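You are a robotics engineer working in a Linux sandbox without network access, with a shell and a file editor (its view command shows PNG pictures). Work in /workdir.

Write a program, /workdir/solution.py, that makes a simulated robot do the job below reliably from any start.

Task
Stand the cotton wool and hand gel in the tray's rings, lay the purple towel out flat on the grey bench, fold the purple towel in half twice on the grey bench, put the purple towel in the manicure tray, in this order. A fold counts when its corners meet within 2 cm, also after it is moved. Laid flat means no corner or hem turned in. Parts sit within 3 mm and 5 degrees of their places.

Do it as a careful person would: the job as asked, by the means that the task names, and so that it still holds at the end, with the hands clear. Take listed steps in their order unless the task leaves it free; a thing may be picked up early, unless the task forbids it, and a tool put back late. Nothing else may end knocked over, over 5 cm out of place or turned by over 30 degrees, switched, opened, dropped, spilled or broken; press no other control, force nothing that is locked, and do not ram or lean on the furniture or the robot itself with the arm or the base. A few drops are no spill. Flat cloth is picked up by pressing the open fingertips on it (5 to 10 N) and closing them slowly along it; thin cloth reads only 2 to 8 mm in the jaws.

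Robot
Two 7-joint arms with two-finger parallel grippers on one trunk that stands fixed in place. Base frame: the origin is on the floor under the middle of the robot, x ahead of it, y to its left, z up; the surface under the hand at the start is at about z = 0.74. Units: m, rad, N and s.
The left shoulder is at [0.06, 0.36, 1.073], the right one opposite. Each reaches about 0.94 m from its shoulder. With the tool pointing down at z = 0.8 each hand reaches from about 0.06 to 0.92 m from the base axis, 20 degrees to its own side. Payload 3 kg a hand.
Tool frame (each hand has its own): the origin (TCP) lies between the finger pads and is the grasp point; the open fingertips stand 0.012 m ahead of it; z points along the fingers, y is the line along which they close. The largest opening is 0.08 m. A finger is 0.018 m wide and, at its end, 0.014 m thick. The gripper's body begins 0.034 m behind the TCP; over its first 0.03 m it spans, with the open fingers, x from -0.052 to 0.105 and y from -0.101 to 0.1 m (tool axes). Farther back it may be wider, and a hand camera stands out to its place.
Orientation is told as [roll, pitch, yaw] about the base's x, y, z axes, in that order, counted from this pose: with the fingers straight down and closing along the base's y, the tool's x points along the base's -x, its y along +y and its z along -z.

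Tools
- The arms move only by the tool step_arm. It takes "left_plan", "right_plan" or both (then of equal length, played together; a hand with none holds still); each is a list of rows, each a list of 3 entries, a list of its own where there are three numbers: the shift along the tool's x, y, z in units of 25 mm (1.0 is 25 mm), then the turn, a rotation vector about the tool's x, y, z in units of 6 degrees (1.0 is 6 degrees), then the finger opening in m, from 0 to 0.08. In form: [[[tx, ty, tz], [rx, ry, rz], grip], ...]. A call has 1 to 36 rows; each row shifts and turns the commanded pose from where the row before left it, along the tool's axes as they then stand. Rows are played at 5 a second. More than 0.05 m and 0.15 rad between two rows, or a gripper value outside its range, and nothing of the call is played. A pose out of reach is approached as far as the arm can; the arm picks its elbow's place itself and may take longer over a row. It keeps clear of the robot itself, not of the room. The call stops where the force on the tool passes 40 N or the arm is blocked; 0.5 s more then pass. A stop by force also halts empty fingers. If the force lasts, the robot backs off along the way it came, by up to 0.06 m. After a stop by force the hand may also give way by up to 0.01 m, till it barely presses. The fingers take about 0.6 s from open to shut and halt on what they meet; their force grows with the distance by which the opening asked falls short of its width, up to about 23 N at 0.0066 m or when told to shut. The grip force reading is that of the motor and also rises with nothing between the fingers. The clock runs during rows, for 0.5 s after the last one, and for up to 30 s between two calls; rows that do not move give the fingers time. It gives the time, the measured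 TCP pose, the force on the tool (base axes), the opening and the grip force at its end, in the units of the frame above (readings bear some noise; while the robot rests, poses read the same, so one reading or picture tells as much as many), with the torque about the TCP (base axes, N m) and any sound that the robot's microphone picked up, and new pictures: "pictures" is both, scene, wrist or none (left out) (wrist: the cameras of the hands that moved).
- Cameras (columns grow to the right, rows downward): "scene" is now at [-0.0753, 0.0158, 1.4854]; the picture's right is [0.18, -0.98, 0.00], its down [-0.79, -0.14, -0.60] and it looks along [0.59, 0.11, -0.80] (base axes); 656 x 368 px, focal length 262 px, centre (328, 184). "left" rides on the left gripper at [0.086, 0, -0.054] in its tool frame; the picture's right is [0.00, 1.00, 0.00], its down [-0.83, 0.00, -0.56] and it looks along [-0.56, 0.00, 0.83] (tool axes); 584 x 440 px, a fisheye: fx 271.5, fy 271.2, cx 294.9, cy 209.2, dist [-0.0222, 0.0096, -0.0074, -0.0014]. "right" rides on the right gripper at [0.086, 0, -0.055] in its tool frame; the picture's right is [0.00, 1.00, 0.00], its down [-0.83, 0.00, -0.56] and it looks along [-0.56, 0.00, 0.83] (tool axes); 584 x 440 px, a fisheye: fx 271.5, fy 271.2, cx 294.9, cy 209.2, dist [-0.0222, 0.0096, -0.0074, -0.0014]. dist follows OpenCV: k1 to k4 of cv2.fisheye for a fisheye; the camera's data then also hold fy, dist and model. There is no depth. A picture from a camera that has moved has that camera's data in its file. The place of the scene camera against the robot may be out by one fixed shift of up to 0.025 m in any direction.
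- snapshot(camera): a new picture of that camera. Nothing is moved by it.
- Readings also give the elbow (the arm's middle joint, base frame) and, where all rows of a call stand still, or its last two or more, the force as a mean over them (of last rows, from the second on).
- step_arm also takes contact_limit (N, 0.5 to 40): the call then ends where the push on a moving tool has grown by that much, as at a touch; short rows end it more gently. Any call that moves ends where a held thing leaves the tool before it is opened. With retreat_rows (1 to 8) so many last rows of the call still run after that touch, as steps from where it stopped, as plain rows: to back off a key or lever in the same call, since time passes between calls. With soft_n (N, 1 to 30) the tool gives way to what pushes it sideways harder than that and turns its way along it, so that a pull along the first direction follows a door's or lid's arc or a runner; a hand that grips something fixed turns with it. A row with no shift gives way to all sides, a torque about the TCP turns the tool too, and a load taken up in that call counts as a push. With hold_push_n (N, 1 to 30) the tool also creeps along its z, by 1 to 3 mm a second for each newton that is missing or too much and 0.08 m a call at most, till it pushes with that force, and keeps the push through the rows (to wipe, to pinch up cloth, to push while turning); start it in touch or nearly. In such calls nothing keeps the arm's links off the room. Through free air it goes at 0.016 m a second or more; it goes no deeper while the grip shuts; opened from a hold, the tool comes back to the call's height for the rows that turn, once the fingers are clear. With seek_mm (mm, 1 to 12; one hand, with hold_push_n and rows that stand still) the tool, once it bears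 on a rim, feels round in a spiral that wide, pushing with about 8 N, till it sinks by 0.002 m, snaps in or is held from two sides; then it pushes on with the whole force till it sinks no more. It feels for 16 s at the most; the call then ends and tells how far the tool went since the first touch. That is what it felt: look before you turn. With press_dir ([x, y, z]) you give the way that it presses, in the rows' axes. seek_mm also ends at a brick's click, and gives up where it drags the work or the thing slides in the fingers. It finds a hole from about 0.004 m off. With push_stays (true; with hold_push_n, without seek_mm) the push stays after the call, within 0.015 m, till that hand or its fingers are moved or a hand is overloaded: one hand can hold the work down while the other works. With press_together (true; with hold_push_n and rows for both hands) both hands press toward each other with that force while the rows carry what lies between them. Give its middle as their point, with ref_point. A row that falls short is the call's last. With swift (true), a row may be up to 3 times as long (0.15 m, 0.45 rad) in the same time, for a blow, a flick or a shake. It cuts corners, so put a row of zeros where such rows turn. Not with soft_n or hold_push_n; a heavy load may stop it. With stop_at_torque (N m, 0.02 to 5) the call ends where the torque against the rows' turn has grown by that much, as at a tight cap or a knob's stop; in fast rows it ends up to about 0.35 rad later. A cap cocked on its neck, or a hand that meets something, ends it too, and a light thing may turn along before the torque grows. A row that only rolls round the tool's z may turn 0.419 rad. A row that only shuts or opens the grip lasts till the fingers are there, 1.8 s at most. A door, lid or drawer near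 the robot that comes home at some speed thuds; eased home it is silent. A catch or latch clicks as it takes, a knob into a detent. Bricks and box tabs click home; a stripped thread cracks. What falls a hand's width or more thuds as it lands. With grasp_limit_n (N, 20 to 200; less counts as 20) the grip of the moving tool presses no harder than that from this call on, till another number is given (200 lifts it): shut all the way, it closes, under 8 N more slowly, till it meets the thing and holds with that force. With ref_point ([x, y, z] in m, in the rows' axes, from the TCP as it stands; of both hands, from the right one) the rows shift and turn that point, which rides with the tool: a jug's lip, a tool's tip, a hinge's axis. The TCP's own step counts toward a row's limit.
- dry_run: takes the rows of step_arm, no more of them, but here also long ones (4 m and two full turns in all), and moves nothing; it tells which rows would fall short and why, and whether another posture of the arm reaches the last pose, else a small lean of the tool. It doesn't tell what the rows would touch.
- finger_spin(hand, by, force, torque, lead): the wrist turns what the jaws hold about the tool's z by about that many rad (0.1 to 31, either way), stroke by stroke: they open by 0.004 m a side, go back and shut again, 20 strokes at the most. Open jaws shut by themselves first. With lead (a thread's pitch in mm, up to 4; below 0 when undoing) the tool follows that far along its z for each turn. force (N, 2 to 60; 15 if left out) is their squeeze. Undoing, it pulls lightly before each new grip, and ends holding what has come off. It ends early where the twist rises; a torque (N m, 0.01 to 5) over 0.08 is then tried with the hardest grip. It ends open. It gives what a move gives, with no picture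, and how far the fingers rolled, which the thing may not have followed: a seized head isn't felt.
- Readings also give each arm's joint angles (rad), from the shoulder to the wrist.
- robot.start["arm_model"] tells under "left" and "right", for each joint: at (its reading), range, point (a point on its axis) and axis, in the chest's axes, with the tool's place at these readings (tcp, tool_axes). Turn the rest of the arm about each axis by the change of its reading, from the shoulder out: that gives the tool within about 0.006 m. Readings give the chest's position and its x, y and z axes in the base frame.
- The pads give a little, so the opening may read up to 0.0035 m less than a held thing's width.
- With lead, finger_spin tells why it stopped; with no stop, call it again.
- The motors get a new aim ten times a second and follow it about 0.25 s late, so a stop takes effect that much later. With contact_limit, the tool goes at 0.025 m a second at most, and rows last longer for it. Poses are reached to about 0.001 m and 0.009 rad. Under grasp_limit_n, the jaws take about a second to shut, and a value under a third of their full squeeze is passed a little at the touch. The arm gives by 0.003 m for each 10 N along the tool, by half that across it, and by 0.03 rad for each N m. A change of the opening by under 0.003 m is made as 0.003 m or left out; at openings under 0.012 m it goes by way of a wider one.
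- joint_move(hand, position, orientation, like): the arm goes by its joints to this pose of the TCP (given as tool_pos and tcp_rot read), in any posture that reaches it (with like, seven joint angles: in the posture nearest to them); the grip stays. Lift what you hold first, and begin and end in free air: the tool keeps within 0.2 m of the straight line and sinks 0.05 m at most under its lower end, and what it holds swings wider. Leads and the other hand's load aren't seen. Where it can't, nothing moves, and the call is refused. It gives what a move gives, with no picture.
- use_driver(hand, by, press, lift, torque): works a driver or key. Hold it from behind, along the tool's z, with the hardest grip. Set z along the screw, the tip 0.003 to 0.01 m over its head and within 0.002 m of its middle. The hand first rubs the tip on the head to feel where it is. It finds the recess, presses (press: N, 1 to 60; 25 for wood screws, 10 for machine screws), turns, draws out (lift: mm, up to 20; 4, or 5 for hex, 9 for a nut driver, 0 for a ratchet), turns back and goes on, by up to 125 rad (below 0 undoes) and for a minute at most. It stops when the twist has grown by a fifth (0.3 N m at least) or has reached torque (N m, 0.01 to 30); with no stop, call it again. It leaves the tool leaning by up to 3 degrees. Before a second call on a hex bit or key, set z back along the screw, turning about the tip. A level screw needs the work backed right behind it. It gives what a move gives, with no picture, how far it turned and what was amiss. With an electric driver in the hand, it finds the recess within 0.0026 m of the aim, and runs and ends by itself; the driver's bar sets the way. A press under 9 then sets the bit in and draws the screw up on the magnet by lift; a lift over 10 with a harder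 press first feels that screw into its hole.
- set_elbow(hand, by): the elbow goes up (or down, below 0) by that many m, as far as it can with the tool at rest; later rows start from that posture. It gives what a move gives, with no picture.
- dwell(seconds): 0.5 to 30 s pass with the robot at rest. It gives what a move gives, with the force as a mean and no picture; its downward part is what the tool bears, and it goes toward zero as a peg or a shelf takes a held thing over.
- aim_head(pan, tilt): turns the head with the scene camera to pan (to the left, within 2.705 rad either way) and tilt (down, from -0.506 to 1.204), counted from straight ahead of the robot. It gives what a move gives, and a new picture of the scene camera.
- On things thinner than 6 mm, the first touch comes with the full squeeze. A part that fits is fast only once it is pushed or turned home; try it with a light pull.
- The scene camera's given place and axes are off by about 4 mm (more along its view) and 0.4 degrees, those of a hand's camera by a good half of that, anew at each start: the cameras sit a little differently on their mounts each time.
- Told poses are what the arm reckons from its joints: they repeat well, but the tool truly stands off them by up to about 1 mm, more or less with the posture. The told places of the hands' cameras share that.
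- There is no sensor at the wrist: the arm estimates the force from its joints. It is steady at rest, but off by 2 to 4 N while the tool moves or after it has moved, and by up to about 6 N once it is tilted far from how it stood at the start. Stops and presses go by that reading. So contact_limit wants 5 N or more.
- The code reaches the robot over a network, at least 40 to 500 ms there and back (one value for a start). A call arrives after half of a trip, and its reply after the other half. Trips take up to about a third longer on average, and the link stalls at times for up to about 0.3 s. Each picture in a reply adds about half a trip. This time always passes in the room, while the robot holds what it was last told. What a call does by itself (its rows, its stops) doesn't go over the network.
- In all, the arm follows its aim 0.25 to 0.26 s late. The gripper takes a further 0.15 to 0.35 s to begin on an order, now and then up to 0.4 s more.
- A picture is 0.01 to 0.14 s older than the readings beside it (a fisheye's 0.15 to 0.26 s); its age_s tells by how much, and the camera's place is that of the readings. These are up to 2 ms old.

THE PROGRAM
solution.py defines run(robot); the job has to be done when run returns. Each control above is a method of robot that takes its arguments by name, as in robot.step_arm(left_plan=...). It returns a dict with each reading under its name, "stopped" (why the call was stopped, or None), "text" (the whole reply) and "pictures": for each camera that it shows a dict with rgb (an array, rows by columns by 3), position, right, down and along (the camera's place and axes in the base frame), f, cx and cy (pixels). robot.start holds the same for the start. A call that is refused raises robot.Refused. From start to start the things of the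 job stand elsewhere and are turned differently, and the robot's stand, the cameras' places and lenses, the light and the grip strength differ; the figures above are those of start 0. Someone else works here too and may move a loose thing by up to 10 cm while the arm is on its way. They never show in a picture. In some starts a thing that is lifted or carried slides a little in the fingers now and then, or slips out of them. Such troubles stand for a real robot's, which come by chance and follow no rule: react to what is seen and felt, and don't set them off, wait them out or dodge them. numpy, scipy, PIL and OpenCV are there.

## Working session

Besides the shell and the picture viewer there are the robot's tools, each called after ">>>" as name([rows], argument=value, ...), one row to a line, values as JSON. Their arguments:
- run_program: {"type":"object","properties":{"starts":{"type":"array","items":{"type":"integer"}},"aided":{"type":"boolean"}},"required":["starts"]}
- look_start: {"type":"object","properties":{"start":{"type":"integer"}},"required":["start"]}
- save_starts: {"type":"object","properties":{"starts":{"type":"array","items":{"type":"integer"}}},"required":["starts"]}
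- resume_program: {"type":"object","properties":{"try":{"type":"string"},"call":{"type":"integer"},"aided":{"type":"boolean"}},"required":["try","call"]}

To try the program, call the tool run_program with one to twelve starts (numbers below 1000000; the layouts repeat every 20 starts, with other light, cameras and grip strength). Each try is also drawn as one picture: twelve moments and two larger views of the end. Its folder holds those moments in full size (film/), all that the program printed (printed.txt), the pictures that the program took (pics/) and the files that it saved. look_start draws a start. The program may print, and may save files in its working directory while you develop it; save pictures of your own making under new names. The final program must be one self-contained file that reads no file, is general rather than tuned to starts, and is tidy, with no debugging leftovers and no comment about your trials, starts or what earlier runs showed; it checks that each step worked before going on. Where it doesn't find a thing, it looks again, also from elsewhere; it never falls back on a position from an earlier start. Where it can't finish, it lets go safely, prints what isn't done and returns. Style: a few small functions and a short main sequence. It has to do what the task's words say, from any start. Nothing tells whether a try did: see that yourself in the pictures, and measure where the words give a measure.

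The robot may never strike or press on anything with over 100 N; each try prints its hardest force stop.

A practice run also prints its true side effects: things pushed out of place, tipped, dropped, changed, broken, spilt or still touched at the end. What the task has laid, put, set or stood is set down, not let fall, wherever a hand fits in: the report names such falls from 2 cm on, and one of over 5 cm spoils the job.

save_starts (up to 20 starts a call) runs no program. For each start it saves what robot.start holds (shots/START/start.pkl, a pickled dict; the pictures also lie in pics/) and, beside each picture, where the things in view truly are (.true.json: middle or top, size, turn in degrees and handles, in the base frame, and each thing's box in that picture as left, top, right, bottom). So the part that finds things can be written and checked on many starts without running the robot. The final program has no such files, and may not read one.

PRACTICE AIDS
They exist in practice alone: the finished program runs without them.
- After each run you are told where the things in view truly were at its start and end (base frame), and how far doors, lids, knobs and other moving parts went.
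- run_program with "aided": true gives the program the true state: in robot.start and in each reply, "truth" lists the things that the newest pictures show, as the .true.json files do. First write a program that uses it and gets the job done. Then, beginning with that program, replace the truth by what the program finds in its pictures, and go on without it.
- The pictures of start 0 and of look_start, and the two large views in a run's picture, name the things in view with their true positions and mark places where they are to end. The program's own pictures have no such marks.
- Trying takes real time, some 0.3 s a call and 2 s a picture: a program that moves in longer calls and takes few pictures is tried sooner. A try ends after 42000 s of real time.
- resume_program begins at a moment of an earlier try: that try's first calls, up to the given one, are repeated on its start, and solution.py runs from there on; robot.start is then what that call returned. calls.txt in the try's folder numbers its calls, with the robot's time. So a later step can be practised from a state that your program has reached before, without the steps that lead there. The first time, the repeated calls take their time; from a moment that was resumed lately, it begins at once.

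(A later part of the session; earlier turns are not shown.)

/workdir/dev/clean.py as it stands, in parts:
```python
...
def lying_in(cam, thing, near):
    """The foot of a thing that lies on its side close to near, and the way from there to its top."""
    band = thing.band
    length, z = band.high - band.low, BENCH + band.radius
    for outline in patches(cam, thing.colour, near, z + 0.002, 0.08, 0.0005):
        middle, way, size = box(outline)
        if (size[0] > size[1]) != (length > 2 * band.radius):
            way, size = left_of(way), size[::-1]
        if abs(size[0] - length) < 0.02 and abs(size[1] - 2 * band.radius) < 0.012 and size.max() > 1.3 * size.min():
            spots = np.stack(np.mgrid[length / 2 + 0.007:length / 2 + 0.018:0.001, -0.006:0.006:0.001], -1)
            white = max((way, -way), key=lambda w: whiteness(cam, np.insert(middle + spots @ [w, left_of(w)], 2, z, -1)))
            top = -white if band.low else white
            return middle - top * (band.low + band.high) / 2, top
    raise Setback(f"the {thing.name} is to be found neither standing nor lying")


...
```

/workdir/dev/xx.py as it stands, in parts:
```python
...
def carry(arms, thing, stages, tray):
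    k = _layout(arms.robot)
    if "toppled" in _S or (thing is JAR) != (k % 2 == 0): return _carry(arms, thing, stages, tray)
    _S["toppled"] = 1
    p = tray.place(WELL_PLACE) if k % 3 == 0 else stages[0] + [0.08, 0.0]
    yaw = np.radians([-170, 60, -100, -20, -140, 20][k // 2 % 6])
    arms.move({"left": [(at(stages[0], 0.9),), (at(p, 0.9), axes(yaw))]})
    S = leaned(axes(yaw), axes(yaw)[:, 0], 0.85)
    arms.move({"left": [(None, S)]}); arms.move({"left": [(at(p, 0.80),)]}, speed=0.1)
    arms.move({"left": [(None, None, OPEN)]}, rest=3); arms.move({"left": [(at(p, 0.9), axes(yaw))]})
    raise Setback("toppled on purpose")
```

>>> run_program(starts=[192,193,194,195,196,197,198,199,200,201,202,206], aided=true)

```text
start 192: the program ran to its end; ended at 246 s after 94 calls; force stops 0; side effects: none; picture: runs/027_start192/film.png
truly, at the start (base frame, m): manicure tray middle [0.466, 0.263, 0.75], turned -83.0 degrees; cotton wool jar middle [0.491, 0.48, 0.774], turned -67.0 degrees; hand gel bottle middle [0.403, 0.467, 0.784], turned -74.0 degrees; purple towel middle [0.503, -0.045, 0.762], its own corners [[0.567, -0.014, 0.743], [0.517, 0.06, 0.743], [0.391, 0.034, 0.75], [0.421, -0.201, 0.753]], 31% lying open; grey bench top [0.647, -0.31, 0.74], turned 90.0 degrees; manicure tray top [0.471, 0.22, 0.744], turned 97.0 degrees; green lacquer bottle middle [0.676, -0.39, 0.774], turned -90.0 degrees; yellow powder jar middle [0.611, -0.39, 0.761], turned -90.0 degrees; red lacquer bottle middle [0.741, -0.39, 0.774], turned -90.0 degrees; black powder jar middle [0.546, -0.39, 0.761], turned -90.0 degrees; orange lacquer bottle middle [0.676, -0.455, 0.774], turned -90.0 degrees; beige powder jar middle [0.611, -0.455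, 0.761], turned -90.0 degrees; blue lacquer bottle middle [0.741, -0.455, 0.774], turned -90.0 degrees; purple powder jar middle [0.546, -0.455, 0.761], turned -90.0 degrees; stepped side middle [0.639, -0.519, 0.801], turned -90.0 degrees; rack nut middle [0.771, -0.52, 0.746], turned -90.0 degrees
truly, at the end (base frame, m): manicure tray middle [0.466, 0.263, 0.75], turned -83.0 degrees; cotton wool jar middle [0.465, 0.238, 0.77], turned -81.0 degrees; hand gel bottle middle [0.403, 0.467, 0.784], turned -74.0 degrees; purple towel middle [0.503, -0.045, 0.762], its own corners [[0.567, -0.014, 0.743], [0.517, 0.06, 0.743], [0.391, 0.034, 0.75], [0.421, -0.201, 0.753]], 31% lying open; grey bench top [0.647, -0.31, 0.74], turned 90.0 degrees; manicure tray top [0.471, 0.22, 0.744], turned 97.0 degrees; purple powder jar middle [0.546, -0.455, 0.761], turned -90.0 degrees; black powder jar middle [0.546, -0.39, 0.761], turned -90.0 degrees; beige powder jar middle [0.611, -0.455, 0.761], turned -90.0 degrees; stepped side middle [0.639, -0.519, 0.801], turned -90.0 degrees; yellow powder jar middle [0.611, -0.39, 0.761], turned -90.0 degrees; stepped side middle [0.639, -0.571, 0.801], turned -90.0 degrees; slotted block middle [0.639, -0.545, 0.748], turned -90.0 degrees; orange lacquer bottle middle [0.676, -0.455, 0.774], turned -90.0 degrees; silver glitter pot middle [0.551, -0.665, 0.753], turned -90.0 degrees; green lacquer bottle middle [0.676, -0.39, 0.774], turned -90.0 degrees
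Not done: stand the things in their rings; lay out and fold the towel; put the towel in the tray (still out of its ring: cotton wool, hand gel)

start 193: the program ran to its end; ended at 225 s after 86 calls; force stops 0; side effects: none; picture: runs/027_start193/film.png
truly, at the start (base frame, m): manicure tray middle [0.433, 0.148, 0.75], turned -92.0 degrees; cotton wool jar middle [0.544, 0.399, 0.774], turned -103.0 degrees; hand gel bottle middle [0.41, 0.385, 0.784], turned -84.0 degrees; purple towel middle [0.547, -0.261, 0.76], its own corners [[0.598, -0.215, 0.743], [0.527, -0.156, 0.743], [0.436, -0.192, 0.76], [0.517, -0.443, 0.753]], 33% lying open; grey bench top [0.647, -0.41, 0.74], turned 90.0 degrees; manicure tray top [0.432, 0.104, 0.744], turned 88.0 degrees; black powder jar middle [0.546, -0.49, 0.761], turned -90.0 degrees; yellow powder jar middle [0.611, -0.49, 0.761], turned -90.0 degrees; green lacquer bottle middle [0.676, -0.49, 0.774], turned -90.0 degrees; purple powder jar middle [0.546, -0.555, 0.761], turned -90.0 degrees; beige powder jar middle [0.611, -0.555, 0.761], turned -90.0 degrees; red lacquer bottle middle [0.741, -0.49, 0.774], turned -90.0 degrees; orange lacquer bottle middle [0.676, -0.555, 0.774], turned -90.0 degrees; stepped side middle [0.639, -0.619, 0.801], turned -90.0 degrees
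truly, at the end (base frame, m): manicure tray middle [0.433, 0.148, 0.75], turned -92.0 degrees; cotton wool jar middle [0.497, 0.246, 0.778], turned -103.0 degrees; hand gel bottle middle [0.377, 0.249, 0.788], turned 106.0 degrees; purple towel middle [0.436, 0.111, 0.757], its own corners [[0.539, 0.181, 0.758], [0.535, 0.173, 0.764], [0.542, 0.176, 0.747], [0.538, 0.171, 0.753]], 25% lying open; grey bench top [0.647, -0.41, 0.74], turned 90.0 degrees; manicure tray top [0.432, 0.104, 0.744], turned 88.0 degrees; black powder jar middle [0.546, -0.49, 0.761], turned -90.0 degrees; purple powder jar middle [0.546, -0.555, 0.761], turned -90.0 degrees; yellow powder jar middle [0.611, -0.49, 0.761], turned -90.0 degrees; beige powder jar middle [0.611, -0.555, 0.761], turned -90.0 degrees; green lacquer bottle middle [0.676, -0.49, 0.774], turned -90.0 degrees; stepped side middle [0.639, -0.619, 0.801], turned -90.0 degrees; orange lacquer bottle middle [0.676, -0.555, 0.774], turned -90.0 degrees; stepped side middle [0.639, -0.671, 0.801], turned -90.0 degrees; slotted block middle [0.639, -0.645, 0.748], turned -90.0 degrees; red lacquer bottle middle [0.741, -0.49, 0.774], turned -90.0 degrees

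start 194: the program ran to its end; ended at 560 s after 186 calls; force stops 0; side effects: none; picture: runs/027_start194/film.png
truly, at the start (base frame, m): manicure tray middle [0.492, 0.364, 0.75], turned -87.0 degrees; cotton wool jar middle [0.521, 0.597, 0.774], turned -116.0 degrees; hand gel bottle middle [0.422, 0.596, 0.784], turned -74.0 degrees; purple towel middle [0.518, 0.023, 0.762], its own corners [[0.58, 0.05, 0.743], [0.525, 0.125, 0.743], [0.426, 0.116, 0.744], [0.433, -0.142, 0.753]], 35% lying open; grey bench top [0.647, -0.21, 0.74], turned 90.0 degrees; manicure tray top [0.494, 0.321, 0.744], turned 93.0 degrees; black powder jar middle [0.546, -0.29, 0.761], turned -90.0 degrees; yellow powder jar middle [0.611, -0.29, 0.761], turned -90.0 degrees
truly, at the end (base frame, m): manicure tray middle [0.492, 0.364, 0.75], turned -87.0 degrees; cotton wool jar middle [0.803, 0.653, 0.766], turned 93.0 degrees; hand gel bottle middle [0.422, 0.596, 0.784], turned -74.0 degrees; purple towel middle [0.518, 0.023, 0.762], its own corners [[0.58, 0.05, 0.743], [0.525, 0.125, 0.743], [0.426, 0.116, 0.744], [0.433, -0.142, 0.753]], 35% lying open; grey bench top [0.647, -0.21, 0.74], turned 90.0 degrees; manicure tray top [0.494, 0.321, 0.744], turned 93.0 degrees; silver glitter pot middle [0.551, -0.565, 0.753], turned -90.0 degrees; purple powder jar middle [0.546, -0.355, 0.761], turned -90.0 degrees; stepped side middle [0.639, -0.471, 0.801], turned -90.0 degrees; stepped side middle [0.639, -0.419, 0.801], turned -90.0 degrees; gold glitter pot middle [0.551, -0.635, 0.753], turned -90.0 degrees; beige powder jar middle [0.611, -0.355, 0.761], turned -90.0 degrees; slotted block middle [0.639, -0.445, 0.748], turned -90.0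 degrees; black powder jar middle [0.546, -0.29, 0.761], turned -90.0 degrees; orange lacquer bottle middle [0.676, -0.355, 0.774], turned -90.0 degrees; yellow powder jar middle [0.611, -0.29, 0.761], turned -90.0 degrees
Not done: stand the things in their rings; lay out and fold the towel; put the towel in the tray (still out of its ring: cotton wool, hand gel)

start 195: the program ran to its end; ended at 369 s after 132 calls; force stops 0; side effects: none; picture: runs/027_start195/film.png
truly, at the start (base frame, m): manicure tray middle [0.491, 0.268, 0.75], turned -88.0 degrees; cotton wool jar middle [0.501, 0.473, 0.774], turned -78.0 degrees; hand gel bottle middle [0.404, 0.489, 0.784], turned -73.0 degrees; purple towel middle [0.476, -0.182, 0.761], its own corners [[0.525, -0.137, 0.743], [0.457, -0.076, 0.743], [0.359, -0.114, 0.745], [0.446, -0.362, 0.753]], 34% lying open; grey bench top [0.647, -0.31, 0.74], turned 90.0 degrees; manicure tray top [0.492, 0.225, 0.744], turned 92.0 degrees; black powder jar middle [0.546, -0.39, 0.761], turned -90.0 degrees; yellow powder jar middle [0.611, -0.39, 0.761], turned -90.0 degrees; green lacquer bottle middle [0.676, -0.39, 0.774], turned -90.0 degrees; purple powder jar middle [0.546, -0.455, 0.761], turned -90.0 degrees; beige powder jar middle [0.611, -0.455, 0.761], turned -90.0 degrees; red lacquer bottle middle [0.741, -0.39, 0.774], turned -90.0 degrees; orange lacquer bottle middle [0.676, -0.455, 0.774], turned -90.0 degrees
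truly, at the end (base frame, m): manicure tray middle [0.493, 0.274, 0.75], turned -88.0 degrees; cotton wool jar middle [0.55, 0.377, 0.778], turned -78.0 degrees; hand gel bottle middle [0.499, 0.237, 0.76], turned -30.0 degrees; purple towel middle [0.476, -0.182, 0.761], its own corners [[0.525, -0.137, 0.743], [0.457, -0.076, 0.743], [0.359, -0.114, 0.745], [0.446, -0.362, 0.753]], 34% lying open; grey bench top [0.647, -0.31, 0.74], turned 90.0 degrees; manicure tray top [0.495, 0.231, 0.744], turned 92.0 degrees; purple powder jar middle [0.546, -0.455, 0.761], turned -90.0 degrees; black powder jar middle [0.546, -0.39, 0.761], turned -90.0 degrees; beige powder jar middle [0.611, -0.455, 0.761], turned -90.0 degrees; stepped side middle [0.639, -0.519, 0.801], turned -90.0 degrees; yellow powder jar middle [0.611, -0.39, 0.761], turned -90.0 degrees; stepped side middle [0.639, -0.571, 0.801], turned -90.0 degrees; slotted block middle [0.639, -0.545, 0.748], turned -90.0 degrees; orange lacquer bottle middle [0.676, -0.455, 0.774], turned -90.0 degrees; silver glitter pot middle [0.551, -0.665, 0.753], turned -90.0 degrees; green lacquer bottle middle [0.676, -0.39, 0.774], turned -90.0 degrees
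Not done: stand the things in their rings; lay out and fold the towel; put the towel in the tray (still out of its ring: hand gel)

start 196: the program ran to its end; ended at 219 s after 102 calls; force stops 0; side effects: none; picture: runs/027_start196/film.png
truly, at the start (base frame, m): manicure tray middle [0.485, 0.268, 0.75], turned -90.0 degrees; cotton wool jar middle [0.492, 0.481, 0.774], turned -97.0 degrees; hand gel bottle middle [0.402, 0.474, 0.784], turned -60.0 degrees; purple towel middle [0.519, -0.044, 0.761], its own corners [[0.586, -0.026, 0.743], [0.543, 0.051, 0.743], [0.462, 0.066, 0.744], [0.396, -0.163, 0.754]], 31% lying open; grey bench top [0.647, -0.31, 0.74], turned 90.0 degrees; manicure tray top [0.485, 0.224, 0.744], turned 90.0 degrees; black powder jar middle [0.546, -0.39, 0.761], turned -90.0 degrees; yellow powder jar middle [0.611, -0.39, 0.761], turned -90.0 degrees; green lacquer bottle middle [0.676, -0.39, 0.774], turned -90.0 degrees; purple powder jar middle [0.546, -0.455, 0.761], turned -90.0 degrees; beige powder jar middle [0.611, -0.455, 0.761], turned -90.0 degrees; red lacquer bottle middle [0.741, -0.39, 0.774], turned -90.0 degrees; orange lacquer bottle middle [0.676, -0.455, 0.774], turned -90.0 degrees
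truly, at the end (base frame, m): manicure tray middle [0.485, 0.268, 0.75], turned -90.0 degrees; cotton wool jar middle [0.535, 0.362, 0.779], turned -11.0 degrees; hand gel bottle middle [0.402, 0.474, 0.784], turned -60.0 degrees; purple towel middle [0.519, -0.044, 0.761], its own corners [[0.586, -0.026, 0.743], [0.543, 0.051, 0.743], [0.462, 0.066, 0.744], [0.396, -0.163, 0.754]], 31% lying open; grey bench top [0.647, -0.31, 0.74], turned 90.0 degrees; manicure tray top [0.485, 0.224, 0.744], turned 90.0 degrees; purple powder jar middle [0.546, -0.455, 0.761], turned -90.0 degrees; black powder jar middle [0.546, -0.39, 0.761], turned -90.0 degrees; beige powder jar middle [0.611, -0.455, 0.761], turned -90.0 degrees; stepped side middle [0.639, -0.519, 0.801], turned -90.0 degrees; yellow powder jar middle [0.611, -0.39, 0.761], turned -90.0 degrees; stepped side middle [0.639, -0.571, 0.801], turned -90.0 degrees; slotted block middle [0.639, -0.545, 0.748], turned -90.0 degrees; orange lacquer bottle middle [0.676, -0.455, 0.774], turned -90.0 degrees; silver glitter pot middle [0.551, -0.665, 0.753], turned -90.0 degrees; green lacquer bottle middle [0.676, -0.39, 0.774], turned -90.0 degrees
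Not done: stand the things in their rings; lay out and fold the towel; put the towel in the tray (stopped in row 1 (left hand): the arm was blocked; the commanded pose is now the measured one)

start 197: the program ran to its end; ended at 319 s after 114 calls; force stops 0; side effects: none; picture: runs/027_start197/film.png
truly, at the start (base frame, m): manicure tray middle [0.476, 0.2, 0.75], turned 90.0 degrees; cotton wool jar middle [0.506, 0.421, 0.774], turned -83.0 degrees; hand gel bottle middle [0.409, 0.426, 0.784], turned -74.0 degrees; purple towel middle [0.472, -0.139, 0.763], its own corners [[0.535, -0.122, 0.743], [0.491, -0.036, 0.743], [0.377, -0.043, 0.744], [0.372, -0.295, 0.753]], 34% lying open; grey bench top [0.647, -0.36, 0.74], turned 90.0 degrees; manicure tray top [0.477, 0.244, 0.744], turned -90.0 degrees; yellow powder jar middle [0.611, -0.44, 0.761], turned -90.0 degrees; green lacquer bottle middle [0.676, -0.44, 0.774], turned -90.0 degrees; black powder jar middle [0.546, -0.44, 0.761], turned -90.0 degrees; red lacquer bottle middle [0.741, -0.44, 0.774], turned -90.0 degrees; beige powder jar middle [0.611, -0.505, 0.761], turned -90.0 degrees; orange lacquer bottle middle [0.676, -0.505, 0.774], turned -90.0 degrees; purple powder jar middle [0.546, -0.505, 0.761], turned -90.0 degrees; blue lacquer bottle middle [0.741, -0.505, 0.774], turned -90.0 degrees; stepped side middle [0.639, -0.569, 0.801], turned -90.0 degrees; slotted block middle [0.639, -0.595, 0.748], turned -90.0 degrees
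truly, at the end (base frame, m): manicure tray middle [0.476, 0.2, 0.75], turned 90.0 degrees; cotton wool jar middle [0.416, 0.102, 0.778], turned -83.0 degrees; hand gel bottle middle [0.536, 0.101, 0.788], turned 68.0 degrees; purple towel middle [0.476, 0.247, 0.757], its own corners [[0.584, 0.312, 0.763], [0.573, 0.318, 0.768], [0.577, 0.315, 0.747], [0.581, 0.313, 0.757]], 27% lying open; grey bench top [0.647, -0.36, 0.74], turned 90.0 degrees; manicure tray top [0.476, 0.244, 0.744], turned -90.0 degrees; purple powder jar middle [0.546, -0.505, 0.761], turned -90.0 degrees; black powder jar middle [0.546, -0.44, 0.761], turned -90.0 degrees; beige powder jar middle [0.611, -0.505, 0.761], turned -90.0 degrees; yellow powder jar middle [0.611, -0.44, 0.761], turned -90.0 degrees; stepped side middle [0.639, -0.569, 0.801], turned -90.0 degrees; orange lacquer bottle middle [0.676, -0.505, 0.774], turned -90.0 degrees; green lacquer bottle middle [0.676, -0.44, 0.774], turned -90.0 degrees; stepped side middle [0.639, -0.621, 0.801], turned -90.0 degrees; slotted block middle [0.639, -0.595, 0.748], turned -90.0 degrees; silver glitter pot middle [0.551, -0.715, 0.753], turned -90.0 degrees

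start 198: the program ran to its end; ended at 237 s after 98 calls; force stops 0; side effects: none; picture: runs/027_start198/film.png
truly, at the start (base frame, m): manicure tray middle [0.509, 0.267, 0.75], turned -95.0 degrees; cotton wool jar middle [0.51, 0.498, 0.774], turned -68.0 degrees; hand gel bottle middle [0.417, 0.498, 0.784], turned -95.0 degrees; purple towel middle [0.515, -0.134, 0.761], its own corners [[0.563, -0.097, 0.743], [0.503, -0.029, 0.743], [0.405, -0.058, 0.745], [0.472, -0.313, 0.753]], 34% lying open; grey bench top [0.647, -0.31, 0.74], turned 90.0 degrees; manicure tray top [0.505, 0.224, 0.744], turned 85.0 degrees; green lacquer bottle middle [0.676, -0.39, 0.774], turned -90.0 degrees; yellow powder jar middle [0.611, -0.39, 0.761], turned -90.0 degrees; red lacquer bottle middle [0.741, -0.39, 0.774], turned -90.0 degrees; black powder jar middle [0.546, -0.39, 0.761], turned -90.0 degrees; orange lacquer bottle middle [0.676, -0.455, 0.774], turned -90.0 degrees; beige powder jar middle [0.611, -0.455, 0.761], turned -90.0 degrees; blue lacquer bottle middle [0.741, -0.455, 0.774], turned -90.0 degrees; purple powder jar middle [0.546, -0.455, 0.761], turned -90.0 degrees; stepped side middle [0.639, -0.519, 0.801], turned -90.0 degrees; rack nut middle [0.771, -0.52, 0.746], turned -90.0 degrees
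truly, at the end (base frame, m): manicure tray middle [0.509, 0.267, 0.75], turned -95.0 degrees; cotton wool jar middle [0.503, 0.234, 0.77], turned 73.0 degrees; hand gel bottle middle [0.417, 0.498, 0.784], turned -95.0 degrees; purple towel middle [0.515, -0.134, 0.761], its own corners [[0.563, -0.097, 0.743], [0.503, -0.029, 0.743], [0.405, -0.058, 0.745], [0.472, -0.313, 0.753]], 34% lying open; grey bench top [0.647, -0.31, 0.74], turned 90.0 degrees; manicure tray top [0.505, 0.224, 0.744], turned 85.0 degrees; purple powder jar middle [0.546, -0.455, 0.761], turned -90.0 degrees; black powder jar middle [0.546, -0.39, 0.761], turned -90.0 degrees; beige powder jar middle [0.611, -0.455, 0.761], turned -90.0 degrees; stepped side middle [0.639, -0.519, 0.801], turned -90.0 degrees; yellow powder jar middle [0.611, -0.39, 0.761], turned -90.0 degrees; stepped side middle [0.639, -0.571, 0.801], turned -90.0 degrees; slotted block middle [0.639, -0.545, 0.748], turned -90.0 degrees; orange lacquer bottle middle [0.676, -0.455, 0.774], turned -90.0 degrees; silver glitter pot middle [0.551, -0.665, 0.753], turned -90.0 degrees; green lacquer bottle middle [0.676, -0.39, 0.774], turned -90.0 degrees
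Not done: stand the things in their rings; lay out and fold the towel; put the towel in the tray (still out of its ring: cotton wool, hand gel)

start 199: the program ran to its end; ended at 400 s after 132 calls; force stops 5, the hardest at 40 N; side effects: none; picture: runs/027_start199/film.png
truly, at the start (base frame, m): manicure tray middle [0.481, 0.247, 0.75], turned -81.0 degrees; cotton wool jar middle [0.516, 0.472, 0.774], turned -99.0 degrees; hand gel bottle middle [0.404, 0.452, 0.784], turned -84.0 degrees; purple towel middle [0.507, -0.15, 0.762], its own corners [[0.567, -0.121, 0.743], [0.514, -0.049, 0.743], [0.406, -0.062, 0.745], [0.43, -0.32, 0.752]], 35% lying open; grey bench top [0.647, -0.31, 0.74], turned 90.0 degrees; manicure tray top [0.487, 0.204, 0.744], turned 99.0 degrees; black powder jar middle [0.546, -0.39, 0.761], turned -90.0 degrees; yellow powder jar middle [0.611, -0.39, 0.761], turned -90.0 degrees; green lacquer bottle middle [0.676, -0.39, 0.774], turned -90.0 degrees; purple powder jar middle [0.546, -0.455, 0.761], turned -90.0 degrees; beige powder jar middle [0.611, -0.455, 0.761], turned -90.0 degrees; red lacquer bottle middle [0.741, -0.39, 0.774], turned -90.0 degrees; orange lacquer bottle middle [0.676, -0.455, 0.774], turned -90.0 degrees; stepped side middle [0.639, -0.519, 0.801], turned -90.0 degrees; blue lacquer bottle middle [0.741, -0.455, 0.774], turned -90.0 degrees
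truly, at the end (base frame, m): manicure tray middle [0.481, 0.247, 0.75], turned -81.0 degrees; cotton wool jar middle [0.527, 0.354, 0.778], turned -100.0 degrees; hand gel bottle middle [0.492, 0.442, 0.756], turned -113.0 degrees; purple towel middle [0.507, -0.15, 0.762], its own corners [[0.567, -0.121, 0.743], [0.514, -0.049, 0.743], [0.406, -0.062, 0.745], [0.43, -0.32, 0.752]], 35% lying open; grey bench top [0.647, -0.31, 0.74], turned 90.0 degrees; manicure tray top [0.488, 0.204, 0.744], turned 99.0 degrees; purple powder jar middle [0.546, -0.455, 0.761], turned -90.0 degrees; black powder jar middle [0.546, -0.39, 0.761], turned -90.0 degrees; beige powder jar middle [0.611, -0.455, 0.761], turned -90.0 degrees; stepped side middle [0.639, -0.519, 0.801], turned -90.0 degrees; yellow powder jar middle [0.611, -0.39, 0.761], turned -90.0 degrees; stepped side middle [0.639, -0.571, 0.801], turned -90.0 degrees; slotted block middle [0.639, -0.545, 0.748], turned -90.0 degrees; orange lacquer bottle middle [0.676, -0.455, 0.774], turned -90.0 degrees; silver glitter pot middle [0.551, -0.665, 0.753], turned -90.0 degrees; green lacquer bottle middle [0.676, -0.39, 0.774], turned -90.0 degrees
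Not done: stand the things in their rings; lay out and fold the towel; put the towel in the tray (still out of its ring: hand gel)

start 200: the program ran to its end; ended at 250 s after 98 calls; force stops 0; side effects: none; picture: runs/027_start200/film.png
truly, at the start (base frame, m): manicure tray middle [0.489, 0.246, 0.75], turned -5.0 degrees; cotton wool jar middle [0.528, 0.495, 0.774], turned -118.0 degrees; hand gel bottle middle [0.429, 0.487, 0.784], turned -101.0 degrees; purple towel middle [0.497, -0.038, 0.761], its own corners [[0.565, -0.018, 0.743], [0.523, 0.059, 0.743], [0.428, 0.069, 0.744], [0.375, -0.159, 0.754]], 31% lying open; grey bench top [0.647, -0.31, 0.74], turned 90.0 degrees; manicure tray top [0.532, 0.242, 0.744], turned 175.0 degrees; black powder jar middle [0.546, -0.39, 0.761], turned -90.0 degrees; yellow powder jar middle [0.611, -0.39, 0.761], turned -90.0 degrees
truly, at the end (base frame, m): manicure tray middle [0.489, 0.246, 0.75], turned -5.0 degrees; cotton wool jar middle [0.526, 0.24, 0.77], turned -83.0 degrees; hand gel bottle middle [0.429, 0.487, 0.784], turned -101.0 degrees; purple towel middle [0.497, -0.038, 0.761], its own corners [[0.565, -0.018, 0.743], [0.523, 0.059, 0.743], [0.428, 0.069, 0.744], [0.375, -0.159, 0.754]], 31% lying open; grey bench top [0.647, -0.31, 0.74], turned 90.0 degrees; manicure tray top [0.532, 0.242, 0.744], turned 175.0 degrees; purple powder jar middle [0.546, -0.455, 0.761], turned -90.0 degrees; black powder jar middle [0.546, -0.39, 0.761], turned -90.0 degrees; beige powder jar middle [0.611, -0.455, 0.761], turned -90.0 degrees; stepped side middle [0.639, -0.519, 0.801], turned -90.0 degrees; yellow powder jar middle [0.611, -0.39, 0.761], turned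 -90.0 degrees; stepped side middle [0.639, -0.571, 0.801], turned -90.0 degrees; slotted block middle [0.639, -0.545, 0.748], turned -90.0 degrees; orange lacquer bottle middle [0.676, -0.455, 0.774], turned -90.0 degrees; silver glitter pot middle [0.551, -0.665, 0.753], turned -90.0 degrees; green lacquer bottle middle [0.676, -0.39, 0.774], turned -90.0 degrees
Not done: stand the things in their rings; lay out and fold the towel; put the towel in the tray (still out of its ring: cotton wool, hand gel)

start 201: the program ran to its end; ended at 283 s after 128 calls; force stops 0; side effects: none; picture: runs/027_start201/film.png
truly, at the start (base frame, m): manicure tray middle [0.558, 0.272, 0.75], turned -90.0 degrees; cotton wool jar middle [0.533, 0.51, 0.774], turned -100.0 degrees; hand gel bottle middle [0.43, 0.478, 0.784], turned -105.0 degrees; purple towel middle [0.51, -0.133, 0.76], its own corners [[0.564, -0.098, 0.743], [0.498, -0.03, 0.743], [0.402, -0.053, 0.745], [0.455, -0.313, 0.753]], 35% lying open; grey bench top [0.647, -0.31, 0.74], turned 90.0 degrees; manicure tray top [0.559, 0.228, 0.744], turned 90.0 degrees; black powder jar middle [0.546, -0.39, 0.761], turned -90.0 degrees; yellow powder jar middle [0.611, -0.39, 0.761], turned -90.0 degrees; green lacquer bottle middle [0.676, -0.39, 0.774], turned -90.0 degrees; purple powder jar middle [0.546, -0.455, 0.761], turned -90.0 degrees; beige powder jar middle [0.611, -0.455, 0.761], turned -90.0 degrees; red lacquer bottle middle [0.741, -0.39, 0.774], turned -90.0 degrees; orange lacquer bottle middle [0.676, -0.455, 0.774], turned -90.0 degrees
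truly, at the end (base frame, m): manicure tray middle [0.558, 0.272, 0.75], turned -89.0 degrees; cotton wool jar middle [0.617, 0.373, 0.778], turned -100.0 degrees; hand gel bottle middle [0.492, 0.464, 0.756], turned 102.0 degrees; purple towel middle [0.51, -0.133, 0.76], its own corners [[0.564, -0.098, 0.743], [0.498, -0.03, 0.743], [0.402, -0.053, 0.745], [0.455, -0.313, 0.753]], 35% lying open; grey bench top [0.647, -0.31, 0.74], turned 90.0 degrees; manicure tray top [0.558, 0.228, 0.744], turned 91.0 degrees; purple powder jar middle [0.546, -0.455, 0.761], turned -90.0 degrees; black powder jar middle [0.546, -0.39, 0.761], turned -90.0 degrees; beige powder jar middle [0.611, -0.455, 0.761], turned -90.0 degrees; stepped side middle [0.639, -0.519, 0.801], turned -90.0 degrees; yellow powder jar middle [0.611, -0.39, 0.761], turned -90.0 degrees; stepped side middle [0.639, -0.571, 0.801], turned -90.0 degrees; slotted block middle [0.639, -0.545, 0.748], turned -90.0 degrees; orange lacquer bottle middle [0.676, -0.455, 0.774], turned -90.0 degrees; silver glitter pot middle [0.551, -0.665, 0.753], turned -90.0 degrees; green lacquer bottle middle [0.676, -0.39, 0.774], turned -90.0 degrees
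Not done: stand the things in their rings; lay out and fold the towel; put the towel in the tray (still out of its ring: hand gel)

start 202: the program ran to its end; ended at 218 s after 87 calls; force stops 1, the hardest at 40 N; side effects: none; picture: runs/027_start202/film.png
truly, at the start (base frame, m): manicure tray middle [0.559, 0.149, 0.75], turned -6.0 degrees; cotton wool jar middle [0.524, 0.377, 0.774], turned -89.0 degrees; hand gel bottle middle [0.403, 0.398, 0.784], turned -96.0 degrees; purple towel middle [0.475, -0.217, 0.762], its own corners [[0.537, -0.193, 0.743], [0.488, -0.112, 0.743], [0.378, -0.127, 0.752], [0.401, -0.388, 0.753]], 33% lying open; grey bench top [0.647, -0.41, 0.74], turned 90.0 degrees; manicure tray top [0.602, 0.144, 0.744], turned 174.0 degrees; black powder jar middle [0.546, -0.49, 0.761], turned -90.0 degrees; yellow powder jar middle [0.611, -0.49, 0.761], turned -90.0 degrees; green lacquer bottle middle [0.676, -0.49, 0.774], turned -90.0 degrees; purple powder jar middle [0.546, -0.555, 0.761], turned -90.0 degrees; beige powder jar middle [0.611, -0.555, 0.761], turned -90.0 degrees; red lacquer bottle middle [0.741, -0.49, 0.774], turned -90.0 degrees; orange lacquer bottle middle [0.676, -0.555, 0.774], turned -90.0 degrees
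truly, at the end (base frame, m): manicure tray middle [0.559, 0.149, 0.75], turned -6.0 degrees; cotton wool jar middle [0.758, 0.385, 0.774], turned 47.0 degrees; hand gel bottle middle [0.403, 0.398, 0.784], turned -96.0 degrees; purple towel middle [0.475, -0.217, 0.762], its own corners [[0.537, -0.193, 0.743], [0.488, -0.112, 0.743], [0.378, -0.127, 0.752], [0.401, -0.388, 0.753]], 33% lying open; grey bench top [0.647, -0.41, 0.74], turned 90.0 degrees; manicure tray top [0.602, 0.144, 0.744], turned 174.0 degrees; black powder jar middle [0.546, -0.49, 0.761], turned -90.0 degrees; purple powder jar middle [0.546, -0.555, 0.761], turned -90.0 degrees; yellow powder jar middle [0.611, -0.49, 0.761], turned -90.0 degrees; beige powder jar middle [0.611, -0.555, 0.761], turned -90.0 degrees; green lacquer bottle middle [0.676, -0.49, 0.774], turned -90.0 degrees; stepped side middle [0.639, -0.619, 0.801], turned -90.0 degrees; orange lacquer bottle middle [0.676, -0.555, 0.774], turned -90.0 degrees; stepped side middle [0.639, -0.671, 0.801], turned -90.0 degrees; slotted block middle [0.639, -0.645, 0.748], turned -90.0 degrees; red lacquer bottle middle [0.741, -0.49, 0.774], turned -90.0 degrees
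Not done: stand the things in their rings; lay out and fold the towel; put the towel in the tray (stopped in row 1 (left hand): the force on the tool passed its limit at 40 N (the readings are from after the stop); the commanded pose is now the measured one)

start 206: the program ran to its end; ended at 221 s after 82 calls; force stops 0; side effects: none; picture: runs/027_start206/film.png
truly, at the start (base frame, m): manicure tray middle [0.557, 0.162, 0.75], turned -89.0 degrees; cotton wool jar middle [0.534, 0.401, 0.774], turned -88.0 degrees; hand gel bottle middle [0.409, 0.373, 0.784], turned -86.0 degrees; purple towel middle [0.527, -0.268, 0.761], its own corners [[0.584, -0.23, 0.743], [0.516, -0.168, 0.743], [0.412, -0.191, 0.761], [0.474, -0.444, 0.753]], 33% lying open; grey bench top [0.647, -0.41, 0.74], turned 90.0 degrees; manicure tray top [0.557, 0.119, 0.744], turned 91.0 degrees; black powder jar middle [0.546, -0.49, 0.761], turned -90.0 degrees; yellow powder jar middle [0.611, -0.49, 0.761], turned -90.0 degrees; green lacquer bottle middle [0.676, -0.49, 0.774], turned -90.0 degrees; purple powder jar middle [0.546, -0.555, 0.761], turned -90.0 degrees; red lacquer bottle middle [0.741, -0.49, 0.774], turned -90.0 degrees; beige powder jar middle [0.611, -0.555, 0.761], turned -90.0 degrees
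truly, at the end (base frame, m): manicure tray middle [0.557, 0.162, 0.75], turned -89.0 degrees; cotton wool jar middle [0.614, 0.264, 0.778], turned -116.0 degrees; hand gel bottle middle [0.495, 0.262, 0.788], turned -86.0 degrees; purple towel middle [0.557, 0.117, 0.757], its own corners [[0.67, 0.18, 0.755], [0.657, 0.183, 0.765], [0.667, 0.178, 0.747], [0.654, 0.174, 0.753]], 26% lying open; grey bench top [0.647, -0.41, 0.74], turned 90.0 degrees; manicure tray top [0.558, 0.119, 0.744], turned 91.0 degrees; black powder jar middle [0.546, -0.49, 0.761], turned -90.0 degrees; purple powder jar middle [0.546, -0.555, 0.761], turned -90.0 degrees; yellow powder jar middle [0.611, -0.49, 0.761], turned -90.0 degrees; beige powder jar middle [0.611, -0.555, 0.761], turned -90.0 degrees; green lacquer bottle middle [0.676, -0.49, 0.774], turned -90.0 degrees; stepped side middle [0.639, -0.619, 0.801], turned -90.0 degrees; orange lacquer bottle middle [0.676, -0.555, 0.774], turned -90.0 degrees; stepped side middle [0.639, -0.671, 0.801], turned -90.0 degrees; slotted block middle [0.639, -0.645, 0.748], turned -90.0 degrees; red lacquer bottle middle [0.741, -0.49, 0.774], turned -90.0 degrees
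```

```bash
cd /workdir; python3 dev/L.py 027 things | sed 's/ man([^)]*)//g; s/toppled on purpose/TOPPLE/g; s/is to be found neither standing nor lying/NOTFOUND/g; s/stopped in row [0-9]* (left hand): //g; s/; the comm[a-z ]*//g' | cut -c1-820
```

```text
start192 6 take o 51.9 yaw -140 | 12 let_go cot(465 238 770 t90) han(403 467 784) | 17 let_go cot(465 238 770 t90) han(403 467 784) | 22 let_go cot(465 238 770 t90) han(403 467 784) | 27 let_go cot(465 238 770 t90) han(403 467 784) | 32 let_go cot(465 238 770 t90) han(403 467 784) | 37 let_go cot(465 238 770 t90) han(403 467 784) | 42 let_go cot(465 238 770 t90) han(403 467 784) | 47 let_go cot(465 238 770 t90) han(403 467 784) | 52 let_go cot(465 238 770 t90) han(403 467 784) | 57 let_go cot(465 238 770 t90) han(403 467 784) | 62 let_go cot(465 238 770 t90) han(403 467 784) | 67 let_go cot(465 238 770 t90) han(403 467 784) | 72 let_go cot(465 238 770 t90) han(403 467 784) | 77 let_go cot(465 238 770 t90) han(403 467 784) | 82 let_go cot(465 238 770 t90) han(403 467 784) | STOP 84 survey the arm was blocked |
start193 6 take o 51.8 yaw 0 | 12 carry n 6 slid -2 | touch | 14 seat at 0 0 6 | 22 take o 32.3 yaw 0 | STOP 24 carry the arm was blocked (forearm on something outside) | STOP 25 let_go the arm was blocked (forearm on something outside) | 27 let_go cot(497 246 778) han(489 389 784) | 33 take o 31.4 yaw 0 | 39 carry n 6 slid 0 | touch | 41 seat at 0 0 6 | 43 stand_things cot(497 246 778) han(377 249 788)
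start194 6 take o 51.8 yaw -140 | 12 let_go cot(615 612 766 t90) han(422 596 784) | 17 lying_in deg 59 err 1 3 | STOP 22 set_upright the held thing left the tool | 22 set_upright SB the held thing left the tool| touch | 25 let_go cot(803 653 766 t90) han(422 596 784) | 31 lying_in deg 3 err 5 1 | REACH 32 set_upright ['left hand out of reach, approached as far as the arm can: row 14 (row 14: the arm is stretched; short by 0.005 m and 0.07 rad)'] [-0.473, 1.367, 0. | REACH 33 set_upright ['left hand out of reach, approached as far as the arm can: row 5 (row 5: the arm is stretched; short by 0.014 m and 0.0 rad)'] [-0.389, 1.431, 0.141 | 33 set_upright SB a pose is out of reach | 35 let_go cot(803 653 766 t90) han(422 596 784) | 41 lying_in deg 3 err 4 2 | REACH 42 set_upright ['left hand out of reach, approach
start195 6 take o 52.1 yaw -150 | 10 carry n 4 slid 0 | 12 seat at 0 0 5 | 20 take o 30.5 yaw -0 | 26 let_go cot(547 370 778) han(497 233 760 t91) | 29 lying_in deg 60 err 0 1 | touch | 31 set_upright SB the fingers don't get round gel | 33 let_go cot(547 371 778) han(497 233 760 t91) | 36 lying_in deg 60 err 0 1 | touch | 38 set_upright SB the fingers don't get round gel | 40 let_go cot(548 372 778) han(497 233 760 t91) | 43 lying_in deg 60 err 0 1 | touch | 45 set_upright SB the fingers don't get round gel | 47 let_go cot(548 372 778) han(497 233 760 t91) | 50 lying_in deg 60 err 0 2 | touch | 52 set_upright SB the fingers don't get round gel | 54 let_go cot(548 372 778) han(497 233 760 t91) | 57 lying_in deg 60 err 0 2 | touch | 59 set_upright SB the fingers don't get round gel | 61 let_go cot(548 373 778)
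start196 6 take o 52.1 yaw -150 | 12 let_go cot(588 454 766 t90) han(402 474 784) | 16 lying_in deg -95 err -2 -1 | STOP 22 set_upright the arm was blocked (forearm on something outside) | 22 set_upright SB the arm was blocked (forearm on somethin | STOP 23 let_go the arm was blocked (forearm on something outside) | REACH 23 let_go ['left hand out of reach, approached as far as the arm can: row 1 (row 1: joint 2, 5 at its end (1 is at the shoulder); short by 0.01 m and 0.017 rad)'] [ | STOP 25 let_go the arm was blocked | 25 let_go cot(791 503 774) han(402 474 784) | STOP 26 survey the arm was blocked (forearm on something outside) | STOP 28 let_go the arm was blocked | 28 let_go cot(791 503 774) han(402 474 784) | STOP 29 survey the arm was blocked | STOP 31 let_go the arm was blocked | 31 let_go cot(791 503
start197 6 take o 51.8 yaw -150 | 16 carry n 10 slid 1 | 18 seat at 0 0 4 | 28 take o 31.6 yaw -130 | 34 let_go cot(416 102 778) han(483 420 756 t91) | 38 lying_in deg -100 err -2 0 | STOP 44 set_upright the arm was blocked | REACH 44 set_upright ['left hand out of reach, approached as far as the arm can: row 8 (row 8: joint 2, 5 at its end (1 is at the shoulder); short by 0.001 m and 0.052 ra | 44 set_upright SB the arm was blocked| touch | 47 let_go cot(416 102 778) han(754 436 784) | 54 take o 30.8 yaw -130 | 66 carry n 12 slid 0 | 68 seat at 0 0 4 | 71 stand_things cot(416 102 778) han(536 101 788)
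start198 6 take o 51.4 yaw -150 | 12 let_go cot(503 234 770 t90) han(417 498 784) | 17 let_go cot(503 234 770 t90) han(417 498 784) | 22 let_go cot(503 234 770 t90) han(417 498 784) | 27 let_go cot(503 234 770 t90) han(417 498 784) | 32 let_go cot(503 234 770 t90) han(417 498 784) | 37 let_go cot(503 234 770 t90) han(417 498 784) | 42 let_go cot(503 234 770 t90) han(417 498 784) | 47 let_go cot(503 234 770 t90) han(417 498 784) | 52 let_go cot(503 234 770 t90) han(417 498 784) | 57 let_go cot(503 234 770 t90) han(417 498 784) | 62 let_go cot(503 234 770 t90) han(417 498 784) | 67 let_go cot(503 234 770 t90) han(417 498 784) | 72 let_go cot(503 234 770 t90) han(417 498 784) | 77 let_go cot(503 234 770 t90) han(417 498 784) | 82 let_go cot(503 234 770 t90) han(417 498 784) | 87 let_go cot(503 234 770 t90) han(4
start199 6 take o 51.8 yaw -120 | 10 carry n 4 slid 0 | 12 seat at 0 0 3 | 20 take o 31.9 yaw -0 | 26 let_go cot(524 355 778) han(492 442 756 t91) | 29 lying_in deg -23 err -1 -1 | touch | 31 set_upright SB the fingers don't get round gel | 33 let_go cot(526 354 778) han(492 442 756 t91) | 36 lying_in deg -23 err -1 -1 | touch | 38 set_upright SB the fingers don't get round gel | 40 let_go cot(526 354 778) han(492 442 756 t91) | 43 lying_in deg -22 err -1 -1 | STOP 45 set_upright the force on the tool passed its limit at 40 N (the readings | 45 set_upright SB the fingers don't get round gel | 47 let_go cot(526 354 778) han(492 442 756 t91) | 50 lying_in deg -22 err -1 -1 | touch | 52 set_upright SB the fingers don't get round gel | 54 let_go cot(526 354 778) han(492 442 756 t91) | 57 lying_in deg -22 err -1 -
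start200 6 take o 51.7 yaw -140 | 12 let_go cot(526 240 770 t90) han(429 487 784) | 17 let_go cot(526 240 770 t90) han(429 487 784) | 22 let_go cot(526 240 770 t90) han(429 487 784) | 27 let_go cot(526 240 770 t90) han(429 487 784) | 32 let_go cot(526 240 770 t90) han(429 487 784) | 37 let_go cot(526 240 770 t90) han(429 487 784) | 42 let_go cot(526 240 770 t90) han(429 487 784) | 47 let_go cot(526 240 770 t90) han(429 487 784) | 52 let_go cot(526 240 770 t90) han(429 487 784) | 57 let_go cot(526 240 770 t90) han(429 487 784) | 62 let_go cot(526 240 770 t90) han(429 487 784) | 67 let_go cot(526 240 770 t90) han(429 487 784) | 72 let_go cot(526 240 770 t90) han(429 487 784) | 77 let_go cot(526 240 770 t90) han(429 487 784) | 82 let_go cot(526 240 770 t90) han(429 487 784) | 87 let_go cot(526 240 770 t90) han(4
start201 4 take SB jar has been moved | 6 let_go cot(610 516 774) han(430 478 784) | 12 take o 51.6 yaw 0 | 17 carry n 5 slid -1 | 19 seat at 0 -1 3 | 27 take o 31.8 yaw -0 | STOP 30 carry the arm was blocked | STOP 31 let_go the arm was blocked (forearm on something outside) | STOP 33 let_go the arm was blocked (forearm on something outside) | 33 let_go cot(618 372 778) han(492 464 756 t91) | STOP 34 survey the arm was blocked (forearm on something outside) | STOP 36 let_go the arm was blocked (forearm on something outside) | 36 let_go cot(618 372 778) han(492 464 756 t91) | 39 lying_in deg -172 err -1 0 | touch | 41 set_upright SB the fingers don't get round gel | 43 let_go cot(618 373 778) han(492 464 756 t91) | 46 lying_in deg -171 err -2 0 | touch | 48 set_upright SB the fingers don't get round gel | 50 
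start202 6 take o 51.8 yaw -140 | 12 let_go cot(604 401 766 t90) han(403 398 784) | 16 lying_in deg 62 err 1 2 | STOP 21 set_upright the arm was blocked (forearm on something outside) | 21 set_upright SB the arm was blocked (forearm on somethi | touch | STOP 24 let_go the arm was blocked | 24 let_go cot(761 388 766 t90) han(403 398 784) | STOP 25 survey the arm was blocked | 27 let_go cot(761 388 766 t90) han(403 398 784) | 32 lying_in deg 0 err 3 2 | STOP 37 set_upright the arm was blocked (forearm on something outside) | 37 set_upright SB the arm was blocked (forearm on somethin | touch | STOP 40 let_go the arm was blocked | 40 let_go cot(758 384 766 t90) han(403 398 784) | STOP 41 survey the arm was blocked | 42 let_go cot(758 384 766 t90) han(403 398 784) | 47 lying_in deg -0 err 3 2 | STOP 52 set_upright
start206 6 take o 51.3 yaw 10 | STOP 7 carry the held thing left the tool | touch | 10 let_go cot(540 188 778) han(409 373 784) | 16 take o 51.0 yaw 0 | 20 carry n 4 slid 0 | touch | 22 seat at 0 0 2 | 30 take o 32.3 yaw 0 | 35 carry n 5 slid 0 | touch | 37 seat at 0 1 4 | 39 stand_things cot(614 264 778) han(495 262 788)
```

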